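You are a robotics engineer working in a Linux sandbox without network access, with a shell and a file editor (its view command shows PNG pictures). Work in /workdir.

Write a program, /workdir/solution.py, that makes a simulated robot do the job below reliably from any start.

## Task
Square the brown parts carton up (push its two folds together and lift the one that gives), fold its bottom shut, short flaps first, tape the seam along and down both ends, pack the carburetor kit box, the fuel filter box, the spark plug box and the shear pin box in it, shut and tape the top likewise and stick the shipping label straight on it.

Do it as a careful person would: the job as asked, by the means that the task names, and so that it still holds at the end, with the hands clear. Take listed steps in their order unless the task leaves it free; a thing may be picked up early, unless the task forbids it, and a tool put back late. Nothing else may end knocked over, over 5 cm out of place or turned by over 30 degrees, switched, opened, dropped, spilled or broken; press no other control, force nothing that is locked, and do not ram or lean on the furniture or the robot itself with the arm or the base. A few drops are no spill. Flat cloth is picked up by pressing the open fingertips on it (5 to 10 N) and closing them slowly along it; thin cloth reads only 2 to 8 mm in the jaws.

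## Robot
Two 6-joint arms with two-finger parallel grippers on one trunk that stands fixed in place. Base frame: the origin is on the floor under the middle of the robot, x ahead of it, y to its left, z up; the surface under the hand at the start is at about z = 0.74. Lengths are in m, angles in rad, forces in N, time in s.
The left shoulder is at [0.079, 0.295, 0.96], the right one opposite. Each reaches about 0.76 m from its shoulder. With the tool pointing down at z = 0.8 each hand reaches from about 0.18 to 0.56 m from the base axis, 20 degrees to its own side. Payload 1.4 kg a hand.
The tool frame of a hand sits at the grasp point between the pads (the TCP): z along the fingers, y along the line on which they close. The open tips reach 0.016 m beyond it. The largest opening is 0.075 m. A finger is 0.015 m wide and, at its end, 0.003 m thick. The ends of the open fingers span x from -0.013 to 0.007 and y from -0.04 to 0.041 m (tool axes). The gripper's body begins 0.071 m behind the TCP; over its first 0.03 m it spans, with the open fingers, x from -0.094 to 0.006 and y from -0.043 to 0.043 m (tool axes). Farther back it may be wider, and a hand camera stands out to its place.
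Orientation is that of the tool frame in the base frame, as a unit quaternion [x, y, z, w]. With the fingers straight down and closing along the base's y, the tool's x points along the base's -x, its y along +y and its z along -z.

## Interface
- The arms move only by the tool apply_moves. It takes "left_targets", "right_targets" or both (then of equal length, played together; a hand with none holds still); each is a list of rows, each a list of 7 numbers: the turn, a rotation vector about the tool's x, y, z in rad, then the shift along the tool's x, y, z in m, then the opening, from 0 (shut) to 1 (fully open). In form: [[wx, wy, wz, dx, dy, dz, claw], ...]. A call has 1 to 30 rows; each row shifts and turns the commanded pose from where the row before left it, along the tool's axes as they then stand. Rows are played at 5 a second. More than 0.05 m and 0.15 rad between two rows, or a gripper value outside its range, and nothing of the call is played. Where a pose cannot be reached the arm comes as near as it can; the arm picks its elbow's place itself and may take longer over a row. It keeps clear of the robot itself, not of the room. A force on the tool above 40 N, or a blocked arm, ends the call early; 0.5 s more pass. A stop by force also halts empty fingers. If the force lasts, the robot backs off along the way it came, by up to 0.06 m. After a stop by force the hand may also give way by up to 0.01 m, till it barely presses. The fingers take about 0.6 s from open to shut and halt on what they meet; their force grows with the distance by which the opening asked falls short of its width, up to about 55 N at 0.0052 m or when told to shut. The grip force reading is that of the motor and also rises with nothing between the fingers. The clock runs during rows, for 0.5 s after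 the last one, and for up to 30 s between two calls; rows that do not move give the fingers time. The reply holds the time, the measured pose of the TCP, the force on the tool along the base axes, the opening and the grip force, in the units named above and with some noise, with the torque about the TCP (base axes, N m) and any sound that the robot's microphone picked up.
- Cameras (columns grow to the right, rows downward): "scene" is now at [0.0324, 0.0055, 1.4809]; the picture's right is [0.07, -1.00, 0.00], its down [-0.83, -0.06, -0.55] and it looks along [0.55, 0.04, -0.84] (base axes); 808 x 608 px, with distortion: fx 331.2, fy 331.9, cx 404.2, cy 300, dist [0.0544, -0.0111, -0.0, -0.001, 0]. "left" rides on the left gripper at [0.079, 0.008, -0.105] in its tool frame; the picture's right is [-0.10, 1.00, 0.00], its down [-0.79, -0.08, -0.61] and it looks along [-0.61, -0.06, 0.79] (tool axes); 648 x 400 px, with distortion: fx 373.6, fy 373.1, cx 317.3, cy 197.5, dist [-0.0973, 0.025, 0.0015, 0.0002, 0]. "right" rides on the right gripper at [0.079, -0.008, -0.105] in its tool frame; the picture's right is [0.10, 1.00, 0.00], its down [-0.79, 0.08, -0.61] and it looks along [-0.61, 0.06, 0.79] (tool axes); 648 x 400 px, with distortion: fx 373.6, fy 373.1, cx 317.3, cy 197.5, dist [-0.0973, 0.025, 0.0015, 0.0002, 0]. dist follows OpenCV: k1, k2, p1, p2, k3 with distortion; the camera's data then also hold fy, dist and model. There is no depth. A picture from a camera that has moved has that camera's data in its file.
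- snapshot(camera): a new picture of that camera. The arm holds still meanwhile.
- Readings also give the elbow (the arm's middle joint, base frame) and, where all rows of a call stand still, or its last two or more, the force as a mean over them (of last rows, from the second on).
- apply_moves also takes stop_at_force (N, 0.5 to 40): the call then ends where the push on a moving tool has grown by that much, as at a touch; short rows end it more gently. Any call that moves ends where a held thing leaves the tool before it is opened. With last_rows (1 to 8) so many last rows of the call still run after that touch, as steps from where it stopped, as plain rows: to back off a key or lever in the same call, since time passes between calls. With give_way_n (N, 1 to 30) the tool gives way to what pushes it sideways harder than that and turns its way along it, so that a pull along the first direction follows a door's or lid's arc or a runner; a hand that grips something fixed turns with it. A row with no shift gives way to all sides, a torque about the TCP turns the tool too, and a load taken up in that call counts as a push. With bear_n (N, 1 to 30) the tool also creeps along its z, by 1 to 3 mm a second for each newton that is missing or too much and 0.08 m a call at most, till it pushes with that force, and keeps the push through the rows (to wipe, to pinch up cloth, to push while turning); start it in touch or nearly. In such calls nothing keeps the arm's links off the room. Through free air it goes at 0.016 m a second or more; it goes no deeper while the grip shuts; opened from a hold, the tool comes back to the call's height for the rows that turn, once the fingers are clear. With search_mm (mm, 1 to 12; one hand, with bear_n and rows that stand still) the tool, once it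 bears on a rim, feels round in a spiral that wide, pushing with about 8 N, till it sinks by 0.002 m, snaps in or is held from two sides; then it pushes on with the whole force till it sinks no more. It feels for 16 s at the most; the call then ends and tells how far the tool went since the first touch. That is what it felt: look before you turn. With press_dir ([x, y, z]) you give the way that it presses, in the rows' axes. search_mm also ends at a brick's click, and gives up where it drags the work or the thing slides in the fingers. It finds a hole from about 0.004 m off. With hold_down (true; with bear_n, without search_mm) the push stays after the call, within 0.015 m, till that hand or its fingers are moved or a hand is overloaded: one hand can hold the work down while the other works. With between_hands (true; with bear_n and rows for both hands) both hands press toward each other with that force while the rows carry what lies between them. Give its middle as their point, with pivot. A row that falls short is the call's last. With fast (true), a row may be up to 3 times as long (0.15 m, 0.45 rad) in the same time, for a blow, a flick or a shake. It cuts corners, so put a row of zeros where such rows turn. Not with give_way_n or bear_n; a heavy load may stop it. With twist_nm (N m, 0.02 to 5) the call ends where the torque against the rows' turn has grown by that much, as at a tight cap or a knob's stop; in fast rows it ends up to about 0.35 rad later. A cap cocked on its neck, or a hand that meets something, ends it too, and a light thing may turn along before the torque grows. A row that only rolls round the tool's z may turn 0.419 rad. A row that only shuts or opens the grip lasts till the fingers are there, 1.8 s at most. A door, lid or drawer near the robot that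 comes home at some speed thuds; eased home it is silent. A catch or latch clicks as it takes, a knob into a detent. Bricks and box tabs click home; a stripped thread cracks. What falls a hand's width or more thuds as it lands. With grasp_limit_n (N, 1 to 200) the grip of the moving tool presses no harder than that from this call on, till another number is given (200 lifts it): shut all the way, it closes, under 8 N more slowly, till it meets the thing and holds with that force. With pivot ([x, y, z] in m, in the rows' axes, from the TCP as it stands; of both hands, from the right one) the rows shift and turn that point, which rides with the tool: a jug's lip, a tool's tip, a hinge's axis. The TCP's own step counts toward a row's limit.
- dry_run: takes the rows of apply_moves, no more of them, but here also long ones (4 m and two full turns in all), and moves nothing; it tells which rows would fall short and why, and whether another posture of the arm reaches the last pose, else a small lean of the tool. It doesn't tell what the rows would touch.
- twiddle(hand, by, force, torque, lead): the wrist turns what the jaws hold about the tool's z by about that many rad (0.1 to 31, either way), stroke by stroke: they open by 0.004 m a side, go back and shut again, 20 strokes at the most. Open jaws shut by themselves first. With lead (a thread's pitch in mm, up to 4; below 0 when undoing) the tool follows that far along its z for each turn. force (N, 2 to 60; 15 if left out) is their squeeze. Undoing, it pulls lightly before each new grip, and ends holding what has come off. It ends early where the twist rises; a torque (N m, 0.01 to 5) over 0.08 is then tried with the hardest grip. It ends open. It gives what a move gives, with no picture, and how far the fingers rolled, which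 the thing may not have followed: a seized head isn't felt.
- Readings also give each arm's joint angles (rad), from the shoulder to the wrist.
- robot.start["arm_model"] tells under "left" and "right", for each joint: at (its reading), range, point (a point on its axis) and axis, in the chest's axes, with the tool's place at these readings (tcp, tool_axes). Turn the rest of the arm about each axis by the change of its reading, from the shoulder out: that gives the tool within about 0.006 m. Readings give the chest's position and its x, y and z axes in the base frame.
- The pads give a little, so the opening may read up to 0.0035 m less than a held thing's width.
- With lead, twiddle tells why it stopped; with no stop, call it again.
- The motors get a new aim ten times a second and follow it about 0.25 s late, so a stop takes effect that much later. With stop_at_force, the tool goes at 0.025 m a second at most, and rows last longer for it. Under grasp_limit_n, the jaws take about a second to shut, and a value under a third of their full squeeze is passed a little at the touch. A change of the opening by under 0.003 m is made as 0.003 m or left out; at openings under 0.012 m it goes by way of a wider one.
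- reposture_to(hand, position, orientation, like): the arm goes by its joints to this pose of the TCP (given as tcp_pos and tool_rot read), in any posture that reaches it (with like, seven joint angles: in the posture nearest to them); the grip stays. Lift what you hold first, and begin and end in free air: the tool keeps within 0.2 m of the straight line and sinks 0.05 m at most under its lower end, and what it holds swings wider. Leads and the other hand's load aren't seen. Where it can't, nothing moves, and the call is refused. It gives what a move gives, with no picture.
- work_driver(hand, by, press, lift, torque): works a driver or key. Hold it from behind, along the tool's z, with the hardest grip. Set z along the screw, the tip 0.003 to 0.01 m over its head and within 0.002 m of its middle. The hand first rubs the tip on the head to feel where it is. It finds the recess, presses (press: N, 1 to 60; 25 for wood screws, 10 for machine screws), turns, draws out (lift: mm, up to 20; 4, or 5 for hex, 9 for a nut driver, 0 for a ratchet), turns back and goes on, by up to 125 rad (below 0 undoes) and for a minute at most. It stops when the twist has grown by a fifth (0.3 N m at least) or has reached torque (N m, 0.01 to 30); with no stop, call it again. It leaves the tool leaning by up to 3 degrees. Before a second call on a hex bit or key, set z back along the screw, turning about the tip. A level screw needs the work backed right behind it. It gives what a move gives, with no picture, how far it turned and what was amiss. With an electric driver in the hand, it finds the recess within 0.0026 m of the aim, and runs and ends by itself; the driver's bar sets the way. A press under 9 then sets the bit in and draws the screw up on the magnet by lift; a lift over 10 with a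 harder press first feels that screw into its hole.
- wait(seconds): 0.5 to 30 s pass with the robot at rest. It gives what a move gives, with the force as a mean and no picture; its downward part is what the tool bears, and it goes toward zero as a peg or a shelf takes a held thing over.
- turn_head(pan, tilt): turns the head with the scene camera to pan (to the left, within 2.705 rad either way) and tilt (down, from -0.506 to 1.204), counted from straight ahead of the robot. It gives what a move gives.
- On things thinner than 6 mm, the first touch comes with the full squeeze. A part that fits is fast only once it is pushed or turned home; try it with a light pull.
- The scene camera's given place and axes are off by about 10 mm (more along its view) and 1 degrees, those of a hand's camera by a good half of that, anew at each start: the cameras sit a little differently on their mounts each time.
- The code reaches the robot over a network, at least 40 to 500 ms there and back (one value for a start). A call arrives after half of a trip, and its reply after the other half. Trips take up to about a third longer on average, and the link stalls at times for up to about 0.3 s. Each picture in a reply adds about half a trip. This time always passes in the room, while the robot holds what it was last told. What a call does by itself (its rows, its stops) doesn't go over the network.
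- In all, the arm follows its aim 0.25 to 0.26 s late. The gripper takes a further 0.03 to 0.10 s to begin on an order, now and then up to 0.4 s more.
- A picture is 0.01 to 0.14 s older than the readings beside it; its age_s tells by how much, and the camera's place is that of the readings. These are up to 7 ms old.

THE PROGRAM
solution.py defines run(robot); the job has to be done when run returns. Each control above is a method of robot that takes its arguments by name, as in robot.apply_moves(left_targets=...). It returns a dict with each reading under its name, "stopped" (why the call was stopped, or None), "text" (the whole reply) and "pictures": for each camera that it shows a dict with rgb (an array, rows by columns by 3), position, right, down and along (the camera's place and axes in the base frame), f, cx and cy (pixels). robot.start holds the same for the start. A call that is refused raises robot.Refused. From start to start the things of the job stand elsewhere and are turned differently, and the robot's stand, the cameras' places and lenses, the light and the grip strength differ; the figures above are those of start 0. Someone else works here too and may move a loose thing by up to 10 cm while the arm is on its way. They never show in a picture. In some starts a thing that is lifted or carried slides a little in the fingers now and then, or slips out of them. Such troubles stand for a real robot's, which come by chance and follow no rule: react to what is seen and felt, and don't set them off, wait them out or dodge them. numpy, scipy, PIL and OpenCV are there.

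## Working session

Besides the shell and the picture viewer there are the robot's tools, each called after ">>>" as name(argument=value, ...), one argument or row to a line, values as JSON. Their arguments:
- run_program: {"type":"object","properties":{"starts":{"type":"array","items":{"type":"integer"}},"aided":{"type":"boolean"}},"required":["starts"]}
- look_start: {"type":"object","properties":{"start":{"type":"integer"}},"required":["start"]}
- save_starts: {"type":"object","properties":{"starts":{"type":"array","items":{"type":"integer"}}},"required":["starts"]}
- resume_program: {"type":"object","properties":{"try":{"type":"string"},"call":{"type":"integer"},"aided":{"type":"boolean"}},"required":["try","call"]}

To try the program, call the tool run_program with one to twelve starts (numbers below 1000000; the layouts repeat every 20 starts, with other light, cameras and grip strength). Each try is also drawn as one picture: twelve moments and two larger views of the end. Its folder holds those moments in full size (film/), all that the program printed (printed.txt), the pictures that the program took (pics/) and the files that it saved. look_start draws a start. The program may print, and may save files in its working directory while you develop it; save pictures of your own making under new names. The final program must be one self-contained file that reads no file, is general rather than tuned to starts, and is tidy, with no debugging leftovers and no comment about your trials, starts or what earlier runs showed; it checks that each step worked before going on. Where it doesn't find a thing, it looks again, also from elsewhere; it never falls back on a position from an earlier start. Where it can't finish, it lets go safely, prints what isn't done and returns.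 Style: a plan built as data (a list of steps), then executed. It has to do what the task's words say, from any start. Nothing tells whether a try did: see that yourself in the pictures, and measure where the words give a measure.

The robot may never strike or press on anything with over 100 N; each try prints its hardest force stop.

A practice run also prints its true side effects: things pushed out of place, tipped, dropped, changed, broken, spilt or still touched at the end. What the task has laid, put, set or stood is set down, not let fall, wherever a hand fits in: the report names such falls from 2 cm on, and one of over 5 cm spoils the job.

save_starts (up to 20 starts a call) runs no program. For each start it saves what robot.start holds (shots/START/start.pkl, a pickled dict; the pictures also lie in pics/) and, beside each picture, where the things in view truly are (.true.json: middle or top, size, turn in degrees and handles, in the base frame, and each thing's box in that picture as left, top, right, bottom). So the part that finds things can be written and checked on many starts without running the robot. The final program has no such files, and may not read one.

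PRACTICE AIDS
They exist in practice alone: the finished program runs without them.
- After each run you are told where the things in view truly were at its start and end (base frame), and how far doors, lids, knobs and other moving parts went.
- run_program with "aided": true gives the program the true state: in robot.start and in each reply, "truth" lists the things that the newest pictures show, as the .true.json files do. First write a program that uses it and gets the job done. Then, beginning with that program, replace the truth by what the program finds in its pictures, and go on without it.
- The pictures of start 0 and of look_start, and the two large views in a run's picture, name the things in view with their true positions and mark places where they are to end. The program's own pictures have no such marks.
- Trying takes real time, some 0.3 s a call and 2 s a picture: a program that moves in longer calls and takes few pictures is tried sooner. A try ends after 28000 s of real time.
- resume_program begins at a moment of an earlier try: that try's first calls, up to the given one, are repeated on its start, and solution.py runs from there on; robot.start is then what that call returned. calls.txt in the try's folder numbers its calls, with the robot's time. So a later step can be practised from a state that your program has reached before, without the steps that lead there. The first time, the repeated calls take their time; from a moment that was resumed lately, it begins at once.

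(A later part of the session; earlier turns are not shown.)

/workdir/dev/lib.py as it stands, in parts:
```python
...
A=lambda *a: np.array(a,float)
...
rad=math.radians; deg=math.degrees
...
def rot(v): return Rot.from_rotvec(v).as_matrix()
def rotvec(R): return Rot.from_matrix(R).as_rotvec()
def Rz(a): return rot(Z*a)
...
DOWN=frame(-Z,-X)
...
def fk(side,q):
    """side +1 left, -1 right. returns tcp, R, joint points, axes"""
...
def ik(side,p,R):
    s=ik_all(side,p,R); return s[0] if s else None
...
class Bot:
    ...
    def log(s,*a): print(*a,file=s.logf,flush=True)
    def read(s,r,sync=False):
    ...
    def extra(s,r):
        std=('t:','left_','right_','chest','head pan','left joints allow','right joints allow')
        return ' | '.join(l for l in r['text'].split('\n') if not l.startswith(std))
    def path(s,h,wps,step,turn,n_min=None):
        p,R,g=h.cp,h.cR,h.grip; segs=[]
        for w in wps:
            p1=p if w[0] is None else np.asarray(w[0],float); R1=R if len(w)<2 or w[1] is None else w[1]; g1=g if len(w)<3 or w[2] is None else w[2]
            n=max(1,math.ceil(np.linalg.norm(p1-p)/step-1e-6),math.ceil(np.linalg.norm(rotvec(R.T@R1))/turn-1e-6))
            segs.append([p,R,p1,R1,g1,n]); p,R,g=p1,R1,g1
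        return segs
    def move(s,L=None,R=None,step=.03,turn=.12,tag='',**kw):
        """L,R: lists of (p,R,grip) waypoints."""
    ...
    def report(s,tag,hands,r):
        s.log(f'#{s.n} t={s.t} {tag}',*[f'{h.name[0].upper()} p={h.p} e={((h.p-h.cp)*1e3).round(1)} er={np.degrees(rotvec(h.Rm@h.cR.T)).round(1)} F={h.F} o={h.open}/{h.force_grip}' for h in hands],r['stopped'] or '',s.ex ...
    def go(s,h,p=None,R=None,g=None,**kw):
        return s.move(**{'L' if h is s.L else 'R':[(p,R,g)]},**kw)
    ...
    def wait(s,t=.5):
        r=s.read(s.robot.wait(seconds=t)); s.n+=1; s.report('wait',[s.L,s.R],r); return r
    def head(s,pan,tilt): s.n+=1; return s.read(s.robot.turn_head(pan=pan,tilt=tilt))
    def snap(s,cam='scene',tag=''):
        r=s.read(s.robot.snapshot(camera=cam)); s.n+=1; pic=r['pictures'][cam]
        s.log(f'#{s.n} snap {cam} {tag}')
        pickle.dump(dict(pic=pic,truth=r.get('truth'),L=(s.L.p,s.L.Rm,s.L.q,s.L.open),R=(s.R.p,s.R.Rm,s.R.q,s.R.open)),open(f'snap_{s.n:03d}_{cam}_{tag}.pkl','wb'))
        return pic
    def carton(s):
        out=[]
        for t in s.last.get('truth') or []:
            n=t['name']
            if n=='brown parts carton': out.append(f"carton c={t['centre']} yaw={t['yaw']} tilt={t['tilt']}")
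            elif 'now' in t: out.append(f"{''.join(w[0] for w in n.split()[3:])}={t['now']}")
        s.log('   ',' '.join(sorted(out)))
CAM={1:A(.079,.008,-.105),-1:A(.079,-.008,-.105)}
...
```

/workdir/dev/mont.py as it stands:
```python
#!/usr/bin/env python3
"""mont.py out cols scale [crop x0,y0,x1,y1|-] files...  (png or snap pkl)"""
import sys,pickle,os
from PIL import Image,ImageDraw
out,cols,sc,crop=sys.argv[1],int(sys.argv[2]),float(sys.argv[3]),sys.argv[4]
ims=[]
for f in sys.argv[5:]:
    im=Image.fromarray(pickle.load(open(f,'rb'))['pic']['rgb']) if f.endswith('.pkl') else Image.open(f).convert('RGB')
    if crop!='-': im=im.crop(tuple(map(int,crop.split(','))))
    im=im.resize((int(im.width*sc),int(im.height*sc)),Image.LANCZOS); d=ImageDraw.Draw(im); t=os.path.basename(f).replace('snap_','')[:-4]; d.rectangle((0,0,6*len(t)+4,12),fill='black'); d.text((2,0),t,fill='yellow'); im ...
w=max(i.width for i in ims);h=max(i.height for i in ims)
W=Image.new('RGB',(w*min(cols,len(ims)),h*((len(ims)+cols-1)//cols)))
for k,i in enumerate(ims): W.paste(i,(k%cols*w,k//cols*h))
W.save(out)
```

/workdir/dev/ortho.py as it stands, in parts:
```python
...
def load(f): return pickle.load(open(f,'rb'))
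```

```bash
cd /workdir && cat > dev/last <<'E'
#!/bin/bash
ls -d /workdir/runs/*/ | sort -V | tail -${1:-1} | head -1 | sed 's:/$::'
E
chmod +x dev/last; D=$(dev/last); cut -c1-190 $D/log.txt | sed 's/ er=\[[^]]*\]//g'; dev/mont.py pics/a.png 3 1 150,100,680,450 $D/snap*.pkl
```

```text
[ 0.     -0.4226 -0.9063] [ 0.      0.7071 -0.7071]
#2 t=4.7  L p=[0.4335 0.1484 0.7788] e=[3.5 1.6 4.3] F=[-1.3  1.   3.2] o=0.0/43.7 R p=[ 0.432  -0.2712  0.7743] e=[2.  0.1 3. ] F=[-1.   1.   1.7] o=
#3 t=7.0 touch L p=[0.4333 0.1491 0.7607] e=[ 3.3  2.3 21.2] F=[-0.1 -0.5  0.3] o=0.0/44.1 stopped in row 9 (left hand): the force on the tool changed by as much as was a
tip [0.4334 0.1424 0.7462]
#4 t=8.3 touch R p=[ 0.4323 -0.2705  0.7711] e=[ 2.3  0.8 34.8] F=[ 1.3 -0.7  0.1] o=0.0/39.6 stopped in row 4 (right hand): the force on the tool changed by as much as w
tip [ 0.4323 -0.2594  0.7596]
#5 snap scene 
    bbf=0.0 btf=0.0 bw=178.0 carton c=[0.43, 0.015, 0.742] yaw=-90.0 tilt=0 fbf=0.0 ftf=0.0 lbf=0.0 ltf=0.0 lw=2.0
#6 t=10.0  L p=[0.429  0.1301 0.7627] e=[-1.   2.3  0.8] F=[-3.4  0.3 -0.3] o=0.0/43.6 R p=[ 0.4277 -0.2553  0.7677] e=[-2.3 -3.  -4.2] F=[ 3.9 -3.  -
    bbf=0.0 btf=0.0 bw=178.0 carton c=[0.43, 0.015, 0.742] yaw=-90.0 tilt=0 fbf=0.0 ftf=0.0 lbf=0.0 ltf=0.0 lw=2.0
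#7 t=10.7  R p=[ 0.4274 -0.2517  0.7681] e=[-2.6 -3.4 -3.8] F=[ 4.2 -1.7 -1.4] o=0.0/39.7  
    bbf=0.0 btf=0.0 bw=178.0 carton c=[0.43, 0.015, 0.742] yaw=-90.0 tilt=0 fbf=0.0 ftf=0.0 lbf=0.0 ltf=0.0 lw=2.0
#8 t=11.5  R p=[ 0.4277 -0.2485  0.7676] e=[-2.3 -4.2 -4.3] F=[ 3.2 -2.2 -1.7] o=0.0/39.3  
    bbf=0.0 btf=0.0 bw=178.0 carton c=[0.43, 0.015, 0.742] yaw=-90.0 tilt=0 fbf=0.0 ftf=0.0 lbf=0.0 ltf=0.0 lw=2.0
#9 t=12.3  R p=[ 0.4277 -0.2433  0.7682] e=[-2.3 -3.  -3.7] F=[ 3.8 -1.7 -2.1] o=0.0/39.9  
    bbf=0.0 btf=0.0 bw=178.0 carton c=[0.43, 0.015, 0.742] yaw=-90.0 tilt=0 fbf=0.0 ftf=0.0 lbf=0.0 ltf=0.0 lw=2.0
#10 t=13.1  R p=[ 0.4283 -0.2395  0.7683] e=[-1.7 -3.2 -3.6] F=[ 3.4 -2.2 -0.9] o=0.0/39.6  
    bbf=0.0 btf=0.0 bw=178.0 carton c=[0.43, 0.015, 0.742] yaw=-90.0 tilt=0 fbf=0.0 ftf=0.0 lbf=0.0 ltf=0.0 lw=2.0
#11 snap scene 
#12 t=14.3  R p=[ 0.428  -0.2381  0.7899] e=[-2.  -4.  -5.3] F=[ 4.1 -2.  -2.1] o=0.0/39.8  
    bbf=0.0 btf=0.0 bw=178.0 carton c=[0.43, 0.015, 0.742] yaw=-90.0 tilt=0 fbf=0.0 ftf=0.0 lbf=0.0 ltf=0.0 lw=2.0
#13 t=15.5  R p=[ 0.428  -0.232   0.8137] e=[-2.  -4.4 -5.1] F=[ 1.3 -1.5 -1.4] o=0.0/39.7  
    bbf=0.0 btf=0.0 bw=178.0 carton c=[0.43, 0.015, 0.742] yaw=-90.0 tilt=0 fbf=0.0 ftf=0.0 lbf=0.0 ltf=0.0 lw=2.0
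#14 t=16.7  R p=[ 0.4278 -0.2213  0.8352] e=[-2.2 -4.4 -5.7] F=[-3.3  1.1 -1.3] o=0.0/39.4  
    bbf=0.0 btf=0.0 bw=178.0 carton c=[0.43, 0.015, 0.742] yaw=-90.0 tilt=0 fbf=0.0 ftf=0.0 lbf=0.0 ltf=0.0 lw=2.0
#15 snap scene 
#16 t=18.0  R p=[ 0.4275 -0.2064  0.855 ] e=[-2.5 -4.  -5.9] F=[-2.9 -0.5 -2.7] o=0.0/39.3  
    bbf=0.0 btf=0.0 bw=178.0 carton c=[0.43, 0.015, 0.742] yaw=-90.0 tilt=0 fbf=0.0 ftf=0.0 lbf=0.0 ltf=0.0 lw=2.0
#17 t=19.2  R p=[ 0.428  -0.1884  0.8726] e=[-2.  -3.9 -5.6] F=[ 1.  -0.7 -1.5] o=0.0/39.3  
    bbf=0.0 btf=0.0 bw=178.0 carton c=[0.43, 0.015, 0.742] yaw=-90.0 tilt=0 fbf=0.0 ftf=0.0 lbf=0.0 ltf=0.0 lw=2.0
#18 t=20.3  R p=[ 0.4276 -0.1684  0.8857] e=[-2.4 -4.6 -6.5] F=[-1.   0.  -1.6] o=0.0/39.1  
    bbf=0.0 btf=0.0 bw=178.0 carton c=[0.43, 0.015, 0.742] yaw=-90.0 tilt=0 fbf=0.0 ftf=0.0 lbf=0.0 ltf=0.0 lw=2.0
#19 snap scene 
#20 t=21.6  R p=[ 0.4273 -0.1453  0.8964] e=[-2.7 -4.4 -6.1] F=[-0.1 -0.4 -1.6] o=0.0/39.2  
    bbf=0.0 btf=0.0 bw=178.0 carton c=[0.43, 0.015, 0.742] yaw=-90.0 tilt=0 fbf=0.0 ftf=0.0 lbf=0.0 ltf=0.0 lw=2.0
#21 t=23.1  R p=[ 0.4265 -0.1205  0.9023] e=[-3.5 -4.  -6.5] F=[-1.4 -1.3 -2.5] o=0.0/39.2  
    bbf=0.0 btf=0.0 bw=178.0 carton c=[0.43, 0.015, 0.742] yaw=-90.0 tilt=0 fbf=0.0 ftf=0.0 lbf=0.0 ltf=0.0 lw=2.0
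#22 t=24.3  R p=[ 0.4261 -0.0945  0.9057] e=[-3.9 -3.2 -5.2] F=[-0.3 -0.5 -2.5] o=0.0/39.5  
    bbf=0.0 btf=0.0 bw=178.0 carton c=[0.43, 0.015, 0.742] yaw=-90.0 tilt=0 fbf=0.0 ftf=0.0 lbf=0.0 ltf=0.0 lw=2.0
#23 snap scene 
#24 t=25.6  R p=[ 0.4276 -0.0694  0.908 ] e=[-2.4 -3.3 -0.8] F=[-2.5 -0.7 -1. ] o=0.0/39.2  
    bbf=0.0 btf=0.0 bw=178.0 carton c=[0.43, 0.015, 0.742] yaw=-90.0 tilt=0 fbf=0.0 ftf=0.0 lbf=0.0 ltf=0.0 lw=2.0
#25 t=26.8  R p=[ 0.4278 -0.0458  0.908 ] e=[-2.2 -4.1  5.5] F=[-5.7 -3.   0. ] o=0.0/39.3  
    bbf=0.0 btf=0.0 bw=178.0 carton c=[0.43, 0.015, 0.742] yaw=-90.0 tilt=0 fbf=0.0 ftf=0.0 lbf=0.0 ltf=0.0 lw=2.0
#26 snap scene 
#27 t=29.3  R p=[ 0.4274 -0.1237  0.9168] e=[-2.6 -2.  -5.7] F=[-1.7  0.8 -2.3] o=0.0/39.6  
    bbf=0.0 btf=0.0 bw=178.0 carton c=[0.43, 0.015, 0.742] yaw=-90.0 tilt=0 fbf=0.0 ftf=0.0 lbf=0.0 ltf=0.0 lw=2.0
#28 t=31.8 wait L p=[0.4294 0.1288 0.7628] e=[-0.6  1.   0.9] F=[-1.8  0.5  0.9] o=0.0/43.9 R p=[ 0.4276 -0.1237  0.9171] e=[-2.4 -2.  -5.4] F=[ 1.4  
    bbf=0.0 btf=0.0 bw=178.0 carton c=[0.43, 0.015, 0.742] yaw=-90.0 tilt=0 fbf=0.0 ftf=0.0 lbf=0.0 ltf=0.0 lw=2.0
#29 snap scene 
#30 t=42.5 wait L p=[0.4297 0.1285 0.7628] e=[-0.3  0.7  0.9] F=[-1.4  0.7  1.2] o=0.0/43.9 R p=[ 0.4284 -0.1239  0.9178] e=[-1.6 -2.2 -4.7] F=[ 2.3  
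    bbf=0.0 btf=0.0 bw=178.0 carton c=[0.43, 0.015, 0.742] yaw=-90.0 tilt=0 fbf=0.0 ftf=0.0 lbf=0.0 ltf=0.0 lw=2.0
```

View /workdir/pics/a.png

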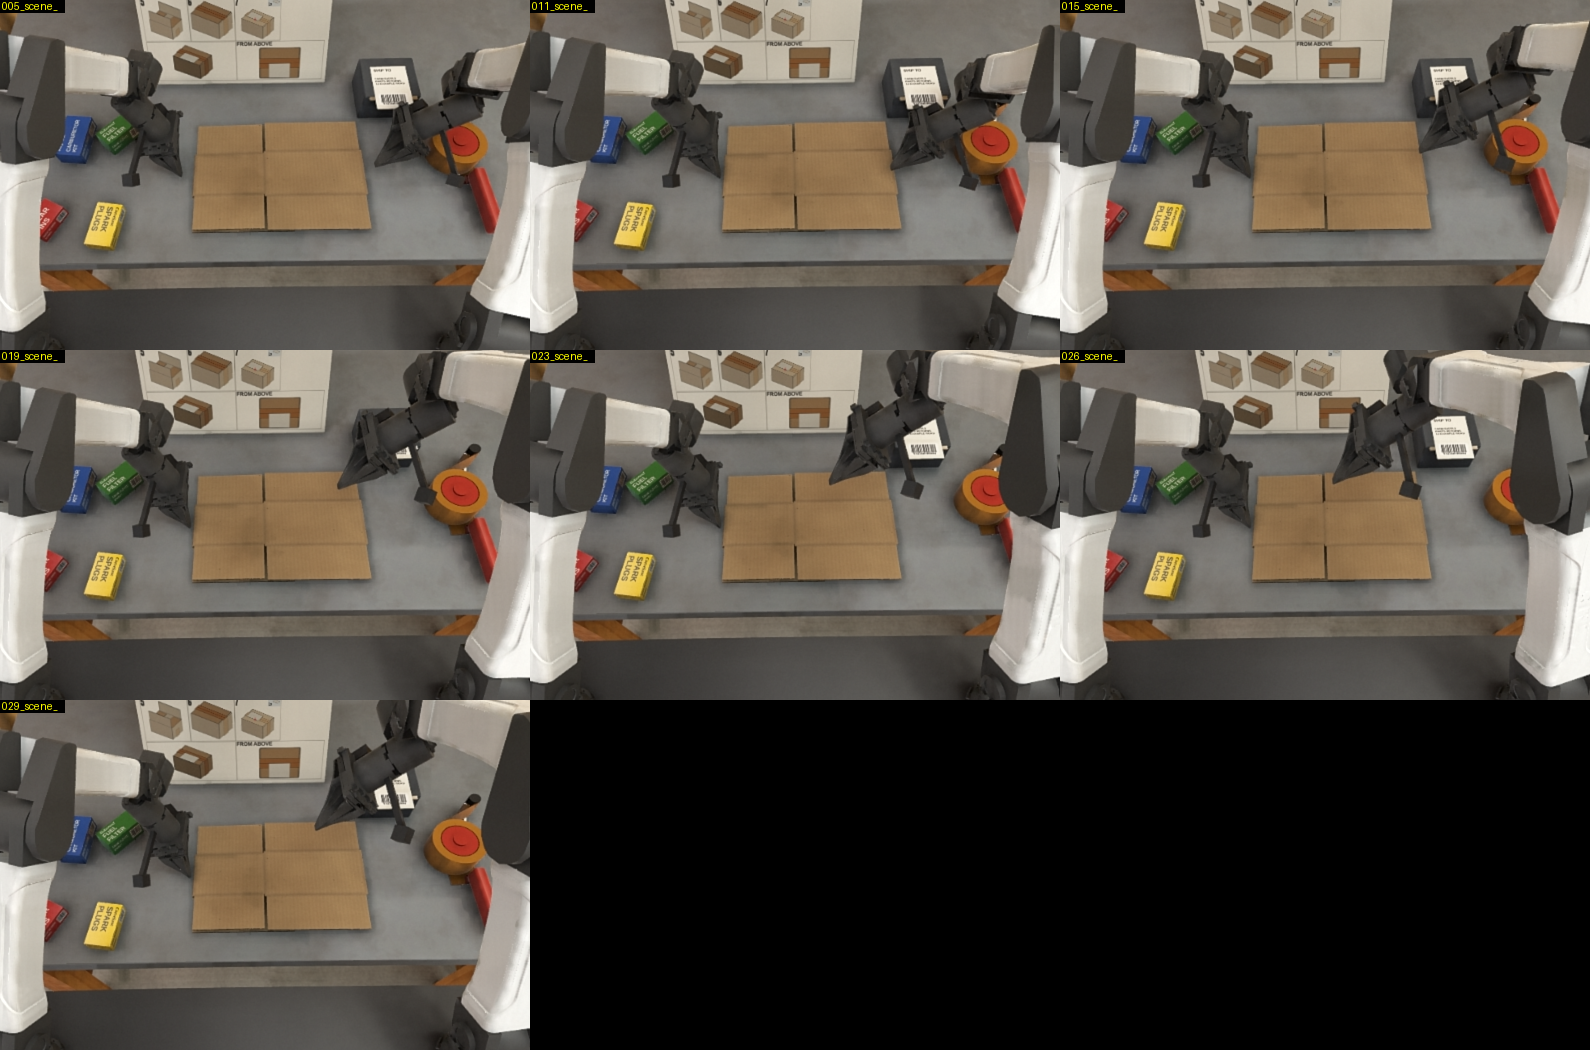

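```bash
cd /workdir && cat > solution.py <<'E'
import sys; sys.path.insert(0,'/workdir/dev')
from lib import *
def tipto(P,R): return np.asarray(P)-R[:,2]*.016
def run(robot):
    b=Bot(robot); L,R=b.L,b.R
    rec=[]
    for tl,tr in((0,0),(-25,45),(25,-25)):
        RL=rot(X*rad(tl))@DOWN; RR=rot(X*rad(tr))@DOWN
        pl,pr=A(.41,.18,0),A(.36,-.28,0)
        b.move(L=[(tipto(pl+Z*.85,RL),RL,0),(tipto(pl+Z*.765,RL),RL,0)],R=[(tipto(pr+Z*.85,RR),RR,0),(tipto(pr+Z*.765,RR),RR,0)])
        for k in list(range(14))+[-1]*10:
            d=-.004 if k>=0 else .004
            b.move(L=[(L.cp+Z*d,)],R=[(R.cp+Z*d,)])
            rec.append([(h.cp+h.cR[:,2]*.016,h.p+h.Rm[:,2]*.016,h.F,h.T,ik(h.side,h.cp,h.cR),h.q) for h in (L,R)])
    pickle.dump(rec,open('rec.pkl','wb'))
E
cat > /tmp/an.py <<'E'
import sys; sys.path.insert(0,'/workdir/dev')
from lib import *
rec=pickle.load(open(sys.argv[1]+'/rec.pkl','rb'))
for i,r in enumerate(rec):
    if i%24 in (0,2,15,17,19,21,23) : continue
    print(i,*[f"{c[2]*1e3-740:5.0f} {p[2]*1e3-740:5.1f} xy{((p-c)[:2]*1e3).round(0)} Fz{F[2]:5.1f} dq{((q-qc)*1e3).round(0)}" for c,p,F,T,qc,q in r[:2 if i<48 else 0]]) if i<48 else None
print([(round(rec[i][0][1][2],4),round(rec[i][1][1][2],4)) for i in (10,13,34,37,58,61)])
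E
```

```text
(no output)
```

>>> run_program(
  starts=[8],
)

```text
start 8: the program ran to its end; ended at 66 s after 75 calls; force stops 0; side effects: none; picture: runs/007_start8/film.png
truly, at the start (base frame, m): brown parts carton middle [0.43, 0.015, 0.742], turned -90.0 degrees; carburetor kit box middle [0.516, 0.378, 0.757], turned -5.0 degrees; brown parts carton inside top [0.383, 0.015, 0.818], turned -90.0 degrees; fuel filter box middle [0.53, 0.284, 0.761], turned -42.0 degrees; spark plug box middle [0.313, 0.286, 0.753], turned 172.0 degrees; shear pin box middle [0.327, 0.404, 0.755], turned -26.0 degrees; shipping label middle [0.6, -0.305, 0.815], turned -90.0 degrees; brown parts carton back bottom flap middle [0.339, -0.135, 0.751], turned to 0.0 degrees (shut 90.0, open 0.0); brown parts carton front bottom flap middle [0.339, 0.015, 0.742], turned to 0.0 degrees (shut 90.0, open 0.0); brown parts carton left bottom flap middle [0.343, 0.045, 0.748], turned to 0.0 degrees (shut 90.0, open 0.0); brown parts carton back wall middle [0.43, -0.135, 0.751], turned to 178.0 degrees (shut 90.0, open 0.0); brown parts carton left wall middle [0.43, 0.045, 0.748], turned to 2.0 degrees (shut 90.0, open 0.0); brown parts carton left top flap middle [0.517, 0.045, 0.748], turned to 0.0 degrees (shut 90.0, open 0.0); brown parts carton back top flap middle [0.521, -0.135, 0.751], turned to 0.0 degrees (shut 90.0, open 0.0); brown parts carton front top flap middle [0.521, 0.015, 0.742], turned to 0.0 degrees (shut 90.0, open 0.0)
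truly, at the end (base frame, m): brown parts carton middle [0.43, 0.015, 0.742], turned -90.0 degrees; carburetor kit box middle [0.516, 0.378, 0.757], turned -5.0 degrees; brown parts carton inside top [0.383, 0.015, 0.818], turned -90.0 degrees; fuel filter box middle [0.53, 0.284, 0.761], turned -42.0 degrees; spark plug box middle [0.313, 0.286, 0.753], turned 172.0 degrees; shear pin box middle [0.327, 0.404, 0.755], turned -26.0 degrees; shipping label middle [0.6, -0.305, 0.815], turned -90.0 degrees; brown parts carton right bottom flap middle [0.343, -0.165, 0.744], turned to -0.0 degrees (shut 90.0, open 0.0); brown parts carton left wall middle [0.43, 0.045, 0.748], turned to 2.0 degrees (shut 90.0, open 0.0); brown parts carton back bottom flap middle [0.339, -0.135, 0.751], turned to 0.0 degrees (shut 90.0, open 0.0); brown parts carton left bottom flap middle [0.343, 0.045, 0.748], turned to 0.0 degrees (shut 90.0, open 0.0); brown parts carton back wall middle [0.43, -0.135, 0.751], turned to 178.0 degrees (shut 90.0, open 0.0); brown parts carton left top flap middle [0.517, 0.045, 0.748], turned to 0.0 degrees (shut 90.0, open 0.0); brown parts carton front bottom flap middle [0.339, 0.015, 0.742], turned to 0.0 degrees (shut 90.0, open 0.0); red tape gun middle [0.439, -0.441, 0.769], turned 2.0 degrees; brown parts carton front top flap middle [0.521, 0.015, 0.742], turned to 0.0 degrees (shut 90.0, open 0.0)
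truly, parts that move: brown parts carton back bottom flap turns from 90 (shut) to 0 (open) degrees: 0 at the start, 0 to 0 on the way, 0 at the end; brown parts carton front bottom flap turns from 90 (shut) to 0 (open) degrees: 0 at the start, 0 to 0 on the way, 0 at the end; brown parts carton left bottom flap turns from 90 (shut) to 0 (open) degrees: 0 at the start, 0 to 0 on the way, 0 at the end; brown parts carton back wall turns from 90 (shut) to 0 (open) degrees: 178 at the start, 178 to 178 on the way, 178 at the end; brown parts carton left wall turns from 90 (shut) to 0 (open) degrees: 2 at the start, 2 to 2 on the way, 2 at the end; brown parts carton left top flap turns from 90 (shut) to 0 (open) degrees: 0 at the start, 0 to 0 on the way, 0 at the end; brown parts carton back top flap turns from 90 (shut) to 0 (open) degrees: 0 at the start, 0 to 0 on the way, 0 at the end; brown parts carton front top flap turns from 90 (shut) to 0 (open) degrees: 0 at the start, 0 to 0 on the way, 0 at the end
```

```bash
cd /workdir && python3 /tmp/an.py $(dev/last) | tr -s ' '; grep -o "stopped.*" $(dev/last)/log.txt | head -3;  grep -o "stopped in row 4.*" runs/006*/log.txt
```

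```text
1 17 21.1 xy[4. 1.] Fz 1.3 dq[ -3. -11. -3. 1. 3. -3.] 17 20.9 xy[3. 1.] Fz 1.3 dq[ 5. -10. -6. 4. 5. 7.]
3 9 13.7 xy[3. 0.] Fz 1.3 dq[ -3. -13. -1. -1. 3. -3.] 9 13.2 xy[3. 0.] Fz 1.5 dq[ 1. -13. -3. 4. 5. 5.]
4 5 9.6 xy[4. 0.] Fz 1.9 dq[ -3. -12. -1. 0. 3. -3.] 5 8.9 xy[ 3. -0.] Fz 1.8 dq[ 1. -9. -5. 5. 5. 3.]
5 1 6.1 xy[4. 0.] Fz 1.8 dq[ -3. -13. -4. 3. 3. -3.] 1 5.3 xy[4. 0.] Fz 1.3 dq[ 1. -10. -7. 7. 5. 3.]
6 -3 0.8 xy[3. 0.] Fz 0.7 dq[ -1. -11. -1. -2. 3. -3.] -3 0.2 xy[ 4. -0.] Fz 2.4 dq[ 1. -8. -9. 4. 5. 3.]
7 -7 -1.3 xy[3. 0.] Fz 4.0 dq[ -1. -18. 1. 2. 3. -3.] -7 -0.8 xy[4. 0.] Fz 5.4 dq[ 1. -17. -9. 12. 3. 3.]
8 -11 -1.6 xy[ 3. -0.] Fz 5.0 dq[ -1. -27. -1. 12. 3. -3.] -11 -1.1 xy[ 4. -0.] Fz 6.7 dq[ 1. -26. -9. 23. 3. 3.]
9 -15 -1.9 xy[ 4. -0.] Fz 6.0 dq[ -1. -35. -2. 21. 3. -3.] -15 -1.3 xy[ 4. -1.] Fz 9.2 dq[ -0. -38. -10. 36. 3. 3.]
10 -19 -2.2 xy[ 4. -0.] Fz 8.1 dq[ -1. -44. -3. 32. 3. -3.] -19 -1.7 xy[4. 0.] Fz 12.8 dq[ 1. -49. -11. 47. 3. 3.]
11 -23 -2.3 xy[ 3. -0.] Fz 9.0 dq[ -1. -52. -4. 40. 3. -3.] -23 -2.0 xy[ 4. -0.] Fz 14.2 dq[ 1. -60. -12. 60. 3. 3.]
12 -27 -2.8 xy[ 3. -1.] Fz 11.0 dq[ 1. -60. -5. 51. 3. -1.] -27 -2.6 xy[ 4. -0.] Fz 19.1 dq[ -0. -70. -13. 71. 2. 3.]
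13 -31 -3.3 xy[ 3. -0.] Fz 12.9 dq[ -1. -70. -5. 59. 3. -1.] -31 -2.8 xy[4. 0.] Fz 20.0 dq[ -0. -81. -15. 85. 2. 3.]
14 -27 -2.8 xy[3. 0.] Fz 10.6 dq[ -1. -60. -5. 51. 3. -3.] -27 -2.5 xy[4. 0.] Fz 18.0 dq[ -0. -68. -18. 77. 2. 3.]
16 -19 -2.0 xy[ 4. -0.] Fz 7.8 dq[ -1. -42. -5. 32. 3. -3.] -19 -1.5 xy[4. 0.] Fz 12.2 dq[ -0. -47. -16. 52. 2. 3.]
18 -11 -1.5 xy[3. 0.] Fz 5.0 dq[ -1. -25. -3. 13. 3. -3.] -11 -0.7 xy[4. 0.] Fz 6.6 dq[ -0. -25. -14. 30. 2. 3.]
20 -3 -0.4 xy[ 3. -0.] Fz 1.3 dq[-1. -8. 1. -3. 3. -3.] -3 -0.3 xy[4. 0.] Fz 0.9 dq[ -0. -4. -10. 6. 2. 3.]
22 5 0.8 xy[-2. 2.] Fz 0.1 dq[-1. 10. 4. -4. 3. -3.] 5 0.9 xy[-1. -0.] Fz -2.2 dq[-0. 13. 2. -9. 2. 3.]
25 17 20.5 xy[2. 2.] Fz 1.1 dq[ -3. -12. -2. 7. 11. 0.] 17 20.2 xy[ 1. -3.] Fz 2.4 dq[ -2. -11. -5. 14. 10. -5.]
27 9 13.7 xy[3. 1.] Fz 2.3 dq[ -1. -13. -3. 6. 11. 0.] 9 12.5 xy[ 0. -3.] Fz 1.9 dq[ -2. -12. -4. 14. 10. -5.]
28 5 9.4 xy[2. 2.] Fz 0.5 dq[ -1. -11. -4. 10. 11. 0.] 5 8.6 xy[ 1. -3.] Fz 0.8 dq[ -2. -12. -3. 12. 10. -5.]
29 1 5.2 xy[3. 2.] Fz 1.5 dq[ -1. -12. -4. 8. 11. 0.] 1 4.5 xy[ 1. -3.] Fz 1.5 dq[ -0. -15. -2. 8. 10. -5.]
30 -3 4.4 xy[3. 1.] Fz 4.0 dq[ -1. -22. -5. 15. 10. 0.] -3 0.2 xy[ 0. -1.] Fz 2.5 dq[ 2. -14. -1. 11. 10. -5.]
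31 -7 4.1 xy[3. 1.] Fz 4.7 dq[ -1. -30. -5. 25. 10. 0.] -7 -3.1 xy[-1. -1.] Fz 2.4 dq[ -0. -14. 1. 14. 10. -5.]
32 -11 4.0 xy[3. 1.] Fz 6.5 dq[ -3. -38. -6. 36. 3. 0.] -11 -3.4 xy[-1. -1.] Fz 3.3 dq[ -0. -26. 2. 22. 10. -5.]
33 -15 3.6 xy[3. 1.] Fz 10.0 dq[ -4. -47. -6. 45. -3. 0.] -15 -3.9 xy[-1. -1.] Fz 5.9 dq[ -0. -31. 1. 35. 5. -1.]
34 -19 3.6 xy[3. 1.] Fz 11.6 dq[-10. -55. -7. 54. -15. 0.] -19 -4.3 xy[-1. -1.] Fz 6.9 dq[ -5. -33. -3. 51. -5. 2.]
35 -23 3.1 xy[3. 1.] Fz 13.5 dq[-13. -61. -6. 65. -20. 0.] -23 -4.9 xy[-0. -1.] Fz 8.7 dq[ -9. -38. -7. 63. -12. 2.]
36 -27 2.8 xy[3. 1.] Fz 15.3 dq[-16. -65. -17. 86. -27. 0.] -27 -5.3 xy[ 0. -1.] Fz 10.0 dq[-12. -44. -5. 75. -18. 4.]
37 -31 2.4 xy[3. 1.] Fz 16.6 dq[-18. -71. -20. 100. -30. 0.] -31 -5.5 xy[ 0. -1.] Fz 11.7 dq[-14. -50. -8. 87. -25. 4.]
38 -27 2.9 xy[3. 1.] Fz 14.4 dq[-18. -62. -20. 89. -30. 0.] -27 -5.1 xy[ 0. -0.] Fz 8.3 dq[-14. -39. -11. 78. -25. 6.]
40 -19 3.6 xy[4. 1.] Fz 10.2 dq[-18. -43. -21. 70. -30. 0.] -19 -4.6 xy[-0. -1.] Fz 5.3 dq[-14. -17. -16. 63. -25. 6.]
42 -11 4.4 xy[3. 1.] Fz 6.9 dq[-18. -22. -22. 49. -30. 0.] -11 -3.7 xy[-1. -0.] Fz 1.8 dq[-14. -0. -12. 38. -23. 6.]
44 -3 5.2 xy[4. 1.] Fz 2.2 dq[-11. -8. -21. 31. -18. 0.] -3 -3.0 xy[-0. -1.] Fz -1.6 dq[-11. 16. -13. 19. -14. 4.]
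46 5 5.9 xy[3. 1.] Fz -1.4 dq[-10. 6. -9. 1. -15. 0.] 5 2.2 xy[ 1. -0.] Fz -2.0 dq[ -5. 17. -8. -2. -11. 2.]
[(np.float64(0.7378), np.float64(0.7383)), (np.float64(0.7367), np.float64(0.7372)), (np.float64(0.7436), np.float64(0.7357)), (np.float64(0.7424), np.float64(0.7345)), (np.float64(0.7332), np.float64(0.7406)), (np.float64(0.7316), np.float64(0.7401))]
stopped in row 4 (right hand): the force on the tool changed by as much as was asked; the commanded pose now lies on the row's line, as far along as the tool got stopped in row 4 (right hand): the force on the tool changed by as much as was asked; the commanded pose now lies on the row's line, as far along as the tool got
```

```bash
cd /workdir
python3 - <<'E'
s=open('/workdir/dev/lib.py').read()
s=s.replace("""s.log(f'#{s.n} t={s.t} {tag}',*[f'{h.name[0].upper()} p={h.p} e={((h.p-h.cp)*1e3).round(1)} er={np.degrees(rotvec(h.Rm@h.cR.T)).round(1)} F={h.F} o={h.open}/{h.force_grip}' for h in hands],r['stopped'] or '',s.extra(r))""",
"""I=lambda v:','.join(str(int(round(x))) for x in v)
        s.log(f'#{s.n} {tag}',*[f'{h.name[0].upper()} {I(h.p*1e3)} e{I((h.p-h.cp)*1e3)} F{I(h.F)} o{h.open*1e3:.0f}' for h in hands],(r['stopped'] or '')[:90],s.extra(r)[:200],'|',s.cstr())""")
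s=s.replace("""    def carton(s):
        out=[]
        for t in s.last.get('truth') or []:
            n=t['name']
            if n=='brown parts carton': out.append(f"carton c={t['centre']} yaw={t['yaw']} tilt={t['tilt']}")
            elif 'now' in t: out.append(f"{''.join(w[0] for w in n.split()[3:])}={t['now']}")
        s.log('   ',' '.join(sorted(out)))""",
"""    def cstr(s):
        out=[]
        for t in s.last.get('truth') or []:
            n=t['name']
            if n=='brown parts carton': out.append(f"C{[round(x*1e3) for x in t['centre']]}y{t['yaw']:.0f}t{t['tilt']}".replace(' ',''))
            elif 'now' in t and abs(t['now'])>1.5 and 'back wall' not in n: out.append(f"{''.join(w[0] for w in n.split()[3:])}{t['now']:.0f}")
        return ' '.join(sorted(out))""")
s+='''
def tipto(P,R): return np.asarray(P)-R[:,2]*.016
def tip(h): return h.p+h.Rm[:,2]*.016
'''
open('/workdir/dev/lib.py','w').write(s)
E
cat > solution.py <<'E'
import sys; sys.path.insert(0,'/workdir/dev')
from lib import *
def run(robot):
    b=Bot(robot); L,R=b.L,b.R
    c=A(*b.truth['carton']['centre']); yaw=rad(b.truth['carton']['yaw']+90); C=Rz(yaw); c[2]=.74
    W=lambda bb,a,z: c+C@A(bb,a,z)
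    RL=C@rot(X*rad(-25))@DOWN; RR=C@rot(X*rad(45))@DOWN
    b.head(0,1.1)
    b.move(L=[(tipto(W(0,.135,.1),RL),RL,0),(tipto(W(0,.135,-.008),RL),RL,0)],R=[(tipto(W(0,-.285,.15),RR),RR,0),(tipto(W(0,-.285,-.012),RR),RR,0)])
    b.move(L=[(tipto(W(0,.10,-.008),RL),RL,0)],R=[(tipto(W(0,-.25,-.01),RR),RR,0)],step=.005)
    for k in range(4):
        b.move(L=[(L.cp-C@Y*.005,)],R=[(R.cp+C@Y*.005,)])
    b.snap('scene')
    for al in range(10,111,10):
        a=rad(al)
        b.go(R,tipto(W(0,-.105+.02-.145*math.cos(a),-.008+.14*math.sin(a)),RR),step=.01)
        if al%30==0: b.snap('scene')
    b.snap('scene')
    b.go(R,R.cp+A(0,-.10,.04),step=.01)
    b.wait(2)
    b.snap('scene')
    b.wait(10)
E
```

```text
(no output)
```

>>> run_program(
  starts=[8],
  aided=true,
)

```text
start 8: the program ran to its end; ended at 44 s after 27 calls; force stops 0; side effects: none; picture: runs/008_start8/film.png
truly, at the start (base frame, m): brown parts carton middle [0.43, 0.015, 0.742], turned -90.0 degrees; carburetor kit box middle [0.516, 0.378, 0.757], turned -5.0 degrees; brown parts carton inside top [0.383, 0.015, 0.818], turned -90.0 degrees; fuel filter box middle [0.53, 0.284, 0.761], turned -42.0 degrees; spark plug box middle [0.313, 0.286, 0.753], turned 172.0 degrees; shear pin box middle [0.327, 0.404, 0.755], turned -26.0 degrees; shipping label middle [0.6, -0.305, 0.815], turned -90.0 degrees; brown parts carton back bottom flap middle [0.339, -0.135, 0.751], turned to 0.0 degrees (shut 90.0, open 0.0); brown parts carton front bottom flap middle [0.339, 0.015, 0.742], turned to 0.0 degrees (shut 90.0, open 0.0); brown parts carton left bottom flap middle [0.343, 0.045, 0.748], turned to 0.0 degrees (shut 90.0, open 0.0); brown parts carton back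 wall middle [0.43, -0.135, 0.751], turned to 178.0 degrees (shut 90.0, open 0.0); brown parts carton left wall middle [0.43, 0.045, 0.748], turned to 2.0 degrees (shut 90.0, open 0.0); brown parts carton left top flap middle [0.517, 0.045, 0.748], turned to 0.0 degrees (shut 90.0, open 0.0); brown parts carton back top flap middle [0.521, -0.135, 0.751], turned to 0.0 degrees (shut 90.0, open 0.0); brown parts carton front top flap middle [0.521, 0.015, 0.742], turned to 0.0 degrees (shut 90.0, open 0.0)
truly, at the end (base frame, m): brown parts carton middle [0.466, 0.032, 0.742], turned -70.0 degrees; carburetor kit box middle [0.516, 0.378, 0.757], turned -5.0 degrees; brown parts carton inside top [0.422, 0.016, 0.819], turned -70.0 degrees; fuel filter box middle [0.53, 0.284, 0.761], turned -42.0 degrees; spark plug box middle [0.313, 0.286, 0.753], turned 172.0 degrees; shear pin box middle [0.327, 0.404, 0.755], turned -26.0 degrees; shipping label middle [0.6, -0.305, 0.815], turned -90.0 degrees; brown parts carton left wall middle [0.456, 0.061, 0.748], turned to 2.0 degrees (shut 90.0, open 0.0); brown parts carton left top flap middle [0.538, 0.091, 0.748], turned to 0.2 degrees (shut 90.0, open 0.0); brown parts carton left bottom flap middle [0.374, 0.03, 0.748], turned to 0.2 degrees (shut 90.0, open 0.0); brown parts carton front top flap middle [0.552, 0.064, 0.742], turned to -0.0 degrees (shut 90.0, open 0.0); brown parts carton front bottom flap middle [0.381, 0.001, 0.742], turned to 0.0 degrees (shut 90.0, open 0.0); brown parts carton back bottom flap middle [0.433, -0.14, 0.751], turned to 0.4 degrees (shut 90.0, open 0.0); brown parts carton back wall middle [0.518, -0.108, 0.751], turned to 178.0 degrees (shut 90.0, open 0.0); brown parts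 carton back top flap middle [0.604, -0.077, 0.751], turned to 0.4 degrees (shut 90.0, open 0.0); label feeder middle [0.626, -0.305, 0.777], turned -90.0 degrees
truly, parts that move: brown parts carton back bottom flap turns from 90 (shut) to 0 (open) degrees: 0 at the start, 0 to 0.4 on the way, 0.4 at the end; brown parts carton front bottom flap turns from 90 (shut) to 0 (open) degrees: 0 at the start, 0 to 0 on the way, 0 at the end; brown parts carton left bottom flap turns from 90 (shut) to 0 (open) degrees: 0 at the start, 0 to 0.2 on the way, 0.2 at the end; brown parts carton back wall turns from 90 (shut) to 0 (open) degrees: 178 at the start, 178 to 178 on the way, 178 at the end; brown parts carton left wall turns from 90 (shut) to 0 (open) degrees: 2 at the start, 2 to 2 on the way, 2 at the end; brown parts carton left top flap turns from 90 (shut) to 0 (open) degrees: 0 at the start, 0 to 0.2 on the way, 0.2 at the end; brown parts carton back top flap turns from 90 (shut) to 0 (open) degrees: 0 at the start, 0 to 0.4 on the way, 0.4 at the end; brown parts carton front top flap turns from 90 (shut) to 0 (open) degrees: 0 at the start, 0 to 0 on the way, -0 at the end
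```

```bash
cd /workdir && D=$(dev/last); cat $D/log.txt; dev/mont.py pics/a.png 3 1 200,130,640,400 $D/snap*.pkl
```

```text
#2  L 434,158,759 e4,2,13 F0,2,8 o0 R 431,-281,748 e1,1,8 F-1,0,4 o0   | C[430,15,742]y-90t0 lw2
#3  L 434,151,759 e4,29,12 F-4,8,9 o0 R 437,-262,748 e7,-15,7 F1,-6,4 o0   | C[430,15,742]y-90t0 lw2
#4  L 435,144,759 e5,28,12 F-7,8,10 o0 R 438,-258,748 e8,-17,7 F6,-9,4 o0   | C[430,15,742]y-90t0 lw2
#5  L 435,144,759 e5,32,12 F-3,10,11 o0 R 437,-252,748 e7,-16,7 F0,-10,10 o0   | C[430,15,742]y-90t0 lw2
#6  L 435,138,759 e5,32,12 F-6,10,10 o0 R 438,-248,748 e8,-17,7 F2,-7,4 o0   | C[430,15,742]y-90t0 lw2
#7  L 436,132,759 e6,31,13 F0,8,8 o0 R 439,-244,748 e9,-18,7 F3,-9,3 o0   | C[430,17,742]y-90t0 lw2
#8 snap scene 
#9  R 431,-232,759 e1,-8,-9 F5,-4,-3 o0   | C[427,31,744]y-91t1 lw2
#10  R 434,-230,783 e4,-12,-8 F7,-5,-4 o0   | C[428,31,751]y-91t5 lw2
#11  R 435,-226,805 e5,-19,-9 F2,-7,-1 o0   | C[429,32,758]y-90t9 lw2
#12 snap scene 
#13  R 439,-221,822 e9,-29,-11 F3,-10,-1 o0   | C[430,32,763]y-90t12 lw2
#14  R 443,-216,839 e13,-41,-12 F7,-15,1 o0   | C[431,33,767]y-89t14 lw2
#15  R 446,-211,849 e16,-57,-16 F2,-18,3 o0   | C[431,34,770]y-89t16 lw2
#16 snap scene 
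#17  R 453,-206,858 e23,-76,-17 F2,-23,5 o0   | C[433,34,772]y-88t17 lw2
#18  R 473,-201,864 e43,-94,-17 F2,-26,6 o0   | C[439,34,774]y-84t18 lw2
#19  R 503,-190,873 e73,-109,-10 F5,-27,7 o0   | C[449,34,776]y-79t19 lw2
#20 snap scene 
#21  R 550,-175,896 e120,-119,15 F4,-1,2 o0 stopped in row 3 (right hand): the arm was blocked (hand on something outside); the comman stops so far: 1 | stopped in row 3 (right hand): the arm was blocked (hand on something outside); the commanded pose is now the measured one | C[466,32,743]y-70t0 lw2
#22  R 418,-29,877 e-12,3,2 F6,2,-1 o0  stops so far: 1 | C[466,32,742]y-70t0 lw2
#23 snap scene 
#24  R 423,-128,916 e-7,3,1 F3,2,-1 o0  stops so far: 1 | C[466,32,742]y-70t0 lw2
#25 wait L 437,137,760 e7,35,14 F1,0,2 o0 R 423,-128,916 e-7,3,1 F3,2,-1 o0  stops so far: 1 | C[466,32,742]y-70t0 lw2
#26 snap scene 
#27 wait L 437,137,760 e7,35,14 F1,0,2 o0 R 423,-129,916 e-7,3,1 F2,2,0 o0  stops so far: 1 | C[466,32,742]y-70t0 lw2
```

View /workdir/pics/a.png

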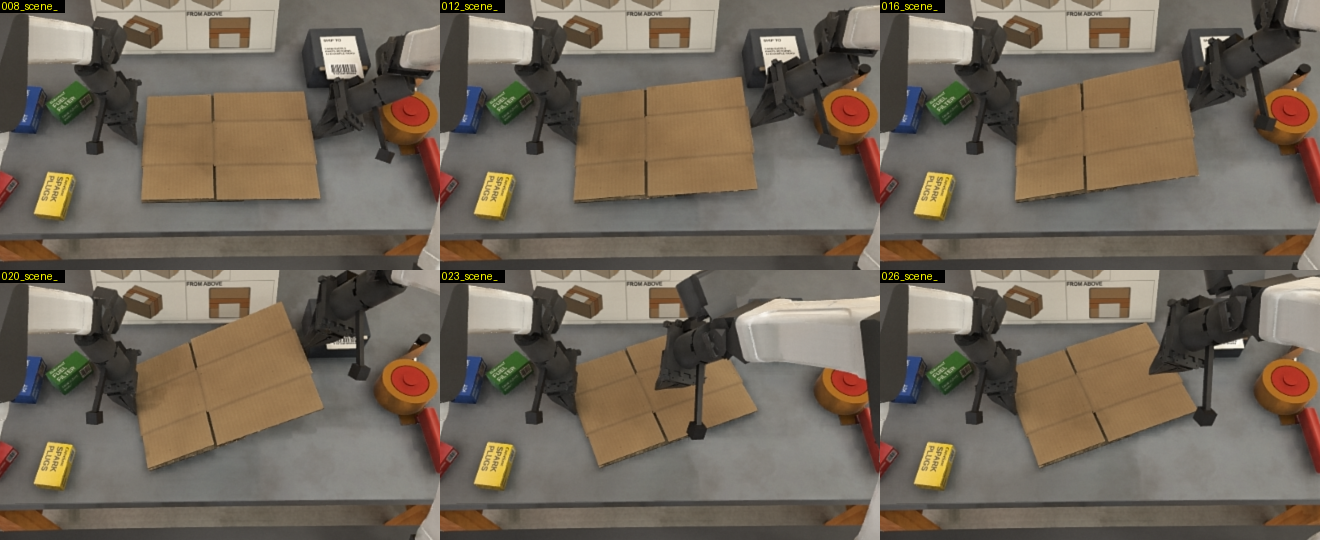

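```bash
cd /workdir
cat >> dev/lib.py <<'E'
KJ=A(80,80,80,10,10,10)
def jac(side,q,point=None):
    p,R,P,Ax=fk(side,q); pt=p if point is None else point
    return np.vstack([np.cross(Ax,pt-P).T,Ax.T])
def loaded(side,p,R,F,at=None,M=(0,0,0)):
    """command pose under which the hand rests at (p,R) while it exerts force F at point 'at' (default: tip)"""
    q=ik(side,p,R); at=p+R[:,2]*.016 if at is None else at
    dq=jac(side,q,at).T@np.r_[F,M]/KJ
    return fk(side,q+dq)[:2]
def felt(h,at=None):
    q=ik(h.side,h.p,h.Rm); tau=(ik(h.side,h.cp,h.cR)-q)*KJ
    w=1/A(.4,1,.8,.08,.08,.06); J=jac(h.side,q,tip(h) if at is None else at)[:3]
    return np.linalg.lstsq(J.T*w[:,None],tau*w,rcond=None)[0]
E
cat > solution.py <<'E'
import sys; sys.path.insert(0,'/workdir/dev')
from lib import *
def run(robot):
    b=Bot(robot); L,R=b.L,b.R
    b.head(0,1.1)
    for tl,tr in((19,19),(30,5),(5,5),(5,30),(60,60)):
        c=A(*b.truth['carton']['centre']); yaw=rad(b.truth['carton']['yaw']+90); C=Rz(yaw); c[2]=.74
        W=lambda bb,a,z: c+C@A(bb,a,z)
        RL=C@rot(X*rad(-tl))@DOWN; RR=C@rot(X*rad(tr))@DOWN
        b.log('tilts',tl,tr)
        b.move(L=[(tipto(W(0,.13,.06),RL),RL,0),(tipto(W(0,.13,-.018),RL),RL,0)],R=[(tipto(W(0,-.28,.06),RR),RR,0),(tipto(W(0,-.28,-.018),RR),RR,0)])
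        zl,zr=tip(L)[2]-.74+.002,tip(R)[2]-.74+.002
        pl,pr=tipto(W(0,.109,zl),RL),tipto(W(0,-.259,zr),RR); ax=C@Y
        for F in (3,8,15,22,28,34):
            b.move(L=[loaded(1,pl,RL,-ax*F-Z*1)],R=[loaded(-1,pr,RR,ax*F-Z*1)],step=.01,turn=.05)
            if b.last['stopped']: break
            if b.truth['carton left wall']['now']>3: break
        b.log(felt(L),felt(R))
        b.snap('scene')
        if b.truth['carton left wall']['now']>3: break
        b.move(L=[(pl,RL),(pl+ax*.02+Z*.06,)],R=[(pr,RR),(pr-ax*.02+Z*.06,)],step=.02)
E
```

```text
(no output)
```

>>> run_program(
  starts=[8],
  aided=true,
)

```text
start 8: the program ran to its end; ended at 61 s after 44 calls; force stops 0; side effects: none; picture: runs/009_start8/film.png
truly, at the start (base frame, m): brown parts carton middle [0.43, 0.015, 0.742], turned -90.0 degrees; carburetor kit box middle [0.516, 0.378, 0.757], turned -5.0 degrees; brown parts carton inside top [0.383, 0.015, 0.818], turned -90.0 degrees; fuel filter box middle [0.53, 0.284, 0.761], turned -42.0 degrees; spark plug box middle [0.313, 0.286, 0.753], turned 172.0 degrees; shear pin box middle [0.327, 0.404, 0.755], turned -26.0 degrees; shipping label middle [0.6, -0.305, 0.815], turned -90.0 degrees; brown parts carton back bottom flap middle [0.339, -0.135, 0.751], turned to 0.0 degrees (shut 90.0, open 0.0); brown parts carton front bottom flap middle [0.339, 0.015, 0.742], turned to 0.0 degrees (shut 90.0, open 0.0); brown parts carton left bottom flap middle [0.343, 0.045, 0.748], turned to 0.0 degrees (shut 90.0, open 0.0); brown parts carton back wall middle [0.43, -0.135, 0.751], turned to 178.0 degrees (shut 90.0, open 0.0); brown parts carton left wall middle [0.43, 0.045, 0.748], turned to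 2.0 degrees (shut 90.0, open 0.0); brown parts carton left top flap middle [0.517, 0.045, 0.748], turned to 0.0 degrees (shut 90.0, open 0.0); brown parts carton back top flap middle [0.521, -0.135, 0.751], turned to 0.0 degrees (shut 90.0, open 0.0); brown parts carton front top flap middle [0.521, 0.015, 0.742], turned to 0.0 degrees (shut 90.0, open 0.0)
truly, at the end (base frame, m): brown parts carton middle [0.423, 0.03, 0.742], turned -92.0 degrees; carburetor kit box middle [0.516, 0.378, 0.757], turned -5.0 degrees; brown parts carton inside top [0.376, 0.031, 0.818], turned -92.0 degrees; fuel filter box middle [0.53, 0.284, 0.761], turned -42.0 degrees; spark plug box middle [0.313, 0.286, 0.753], turned 172.0 degrees; shear pin box middle [0.327, 0.404, 0.755], turned -26.0 degrees; shipping label middle [0.6, -0.305, 0.815], turned -90.0 degrees; brown parts carton left wall middle [0.424, 0.06, 0.748], turned to 2.0 degrees (shut 90.0, open 0.0); brown parts carton right wall middle [0.418, -0.15, 0.744], turned to 2.0 degrees (shut 90.0, open 0.0); brown parts carton left top flap middle [0.511, 0.058, 0.748], turned to 0.0 degrees (shut 90.0, open 0.0); brown parts carton left bottom flap middle [0.337, 0.062, 0.748], turned to 0.0 degrees (shut 90.0, open 0.0); brown parts carton back wall middle [0.419, -0.12, 0.751], turned to 178.0 degrees (shut 90.0, open 0.0); brown parts carton right top flap middle [0.506, -0.152, 0.744], turned to -0.0 degrees (shut 90.0, open 0.0); brown parts carton front top flap middle [0.515, 0.027, 0.742], turned to 0.0 degrees (shut 90.0, open 0.0); brown parts carton front bottom flap middle [0.332, 0.032, 0.742], turned to 0.3 degrees (shut 90.0, open 0.0); brown parts carton back top flap middle [0.511, -0.122, 0.751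], turned to 0.0 degrees (shut 90.0, open 0.0)
truly, parts that move: brown parts carton back bottom flap turns from 90 (shut) to 0 (open) degrees: 0 at the start, 0 to 0 on the way, 0 at the end; brown parts carton front bottom flap turns from 90 (shut) to 0 (open) degrees: 0 at the start, 0 to 0.3 on the way, 0.3 at the end; brown parts carton left bottom flap turns from 90 (shut) to 0 (open) degrees: 0 at the start, 0 to 0 on the way, 0 at the end; brown parts carton back wall turns from 90 (shut) to 0 (open) degrees: 178 at the start, 178 to 178 on the way, 178 at the end; brown parts carton left wall turns from 90 (shut) to 0 (open) degrees: 2 at the start, 2 to 2 on the way, 2 at the end; brown parts carton left top flap turns from 90 (shut) to 0 (open) degrees: 0 at the start, 0 to 0 on the way, 0 at the end; brown parts carton back top flap turns from 90 (shut) to 0 (open) degrees: 0 at the start, 0 to 0 on the way, 0 at the end; brown parts carton front top flap turns from 90 (shut) to 0 (open) degrees: 0 at the start, 0 to 0 on the way, 0 at the end
```

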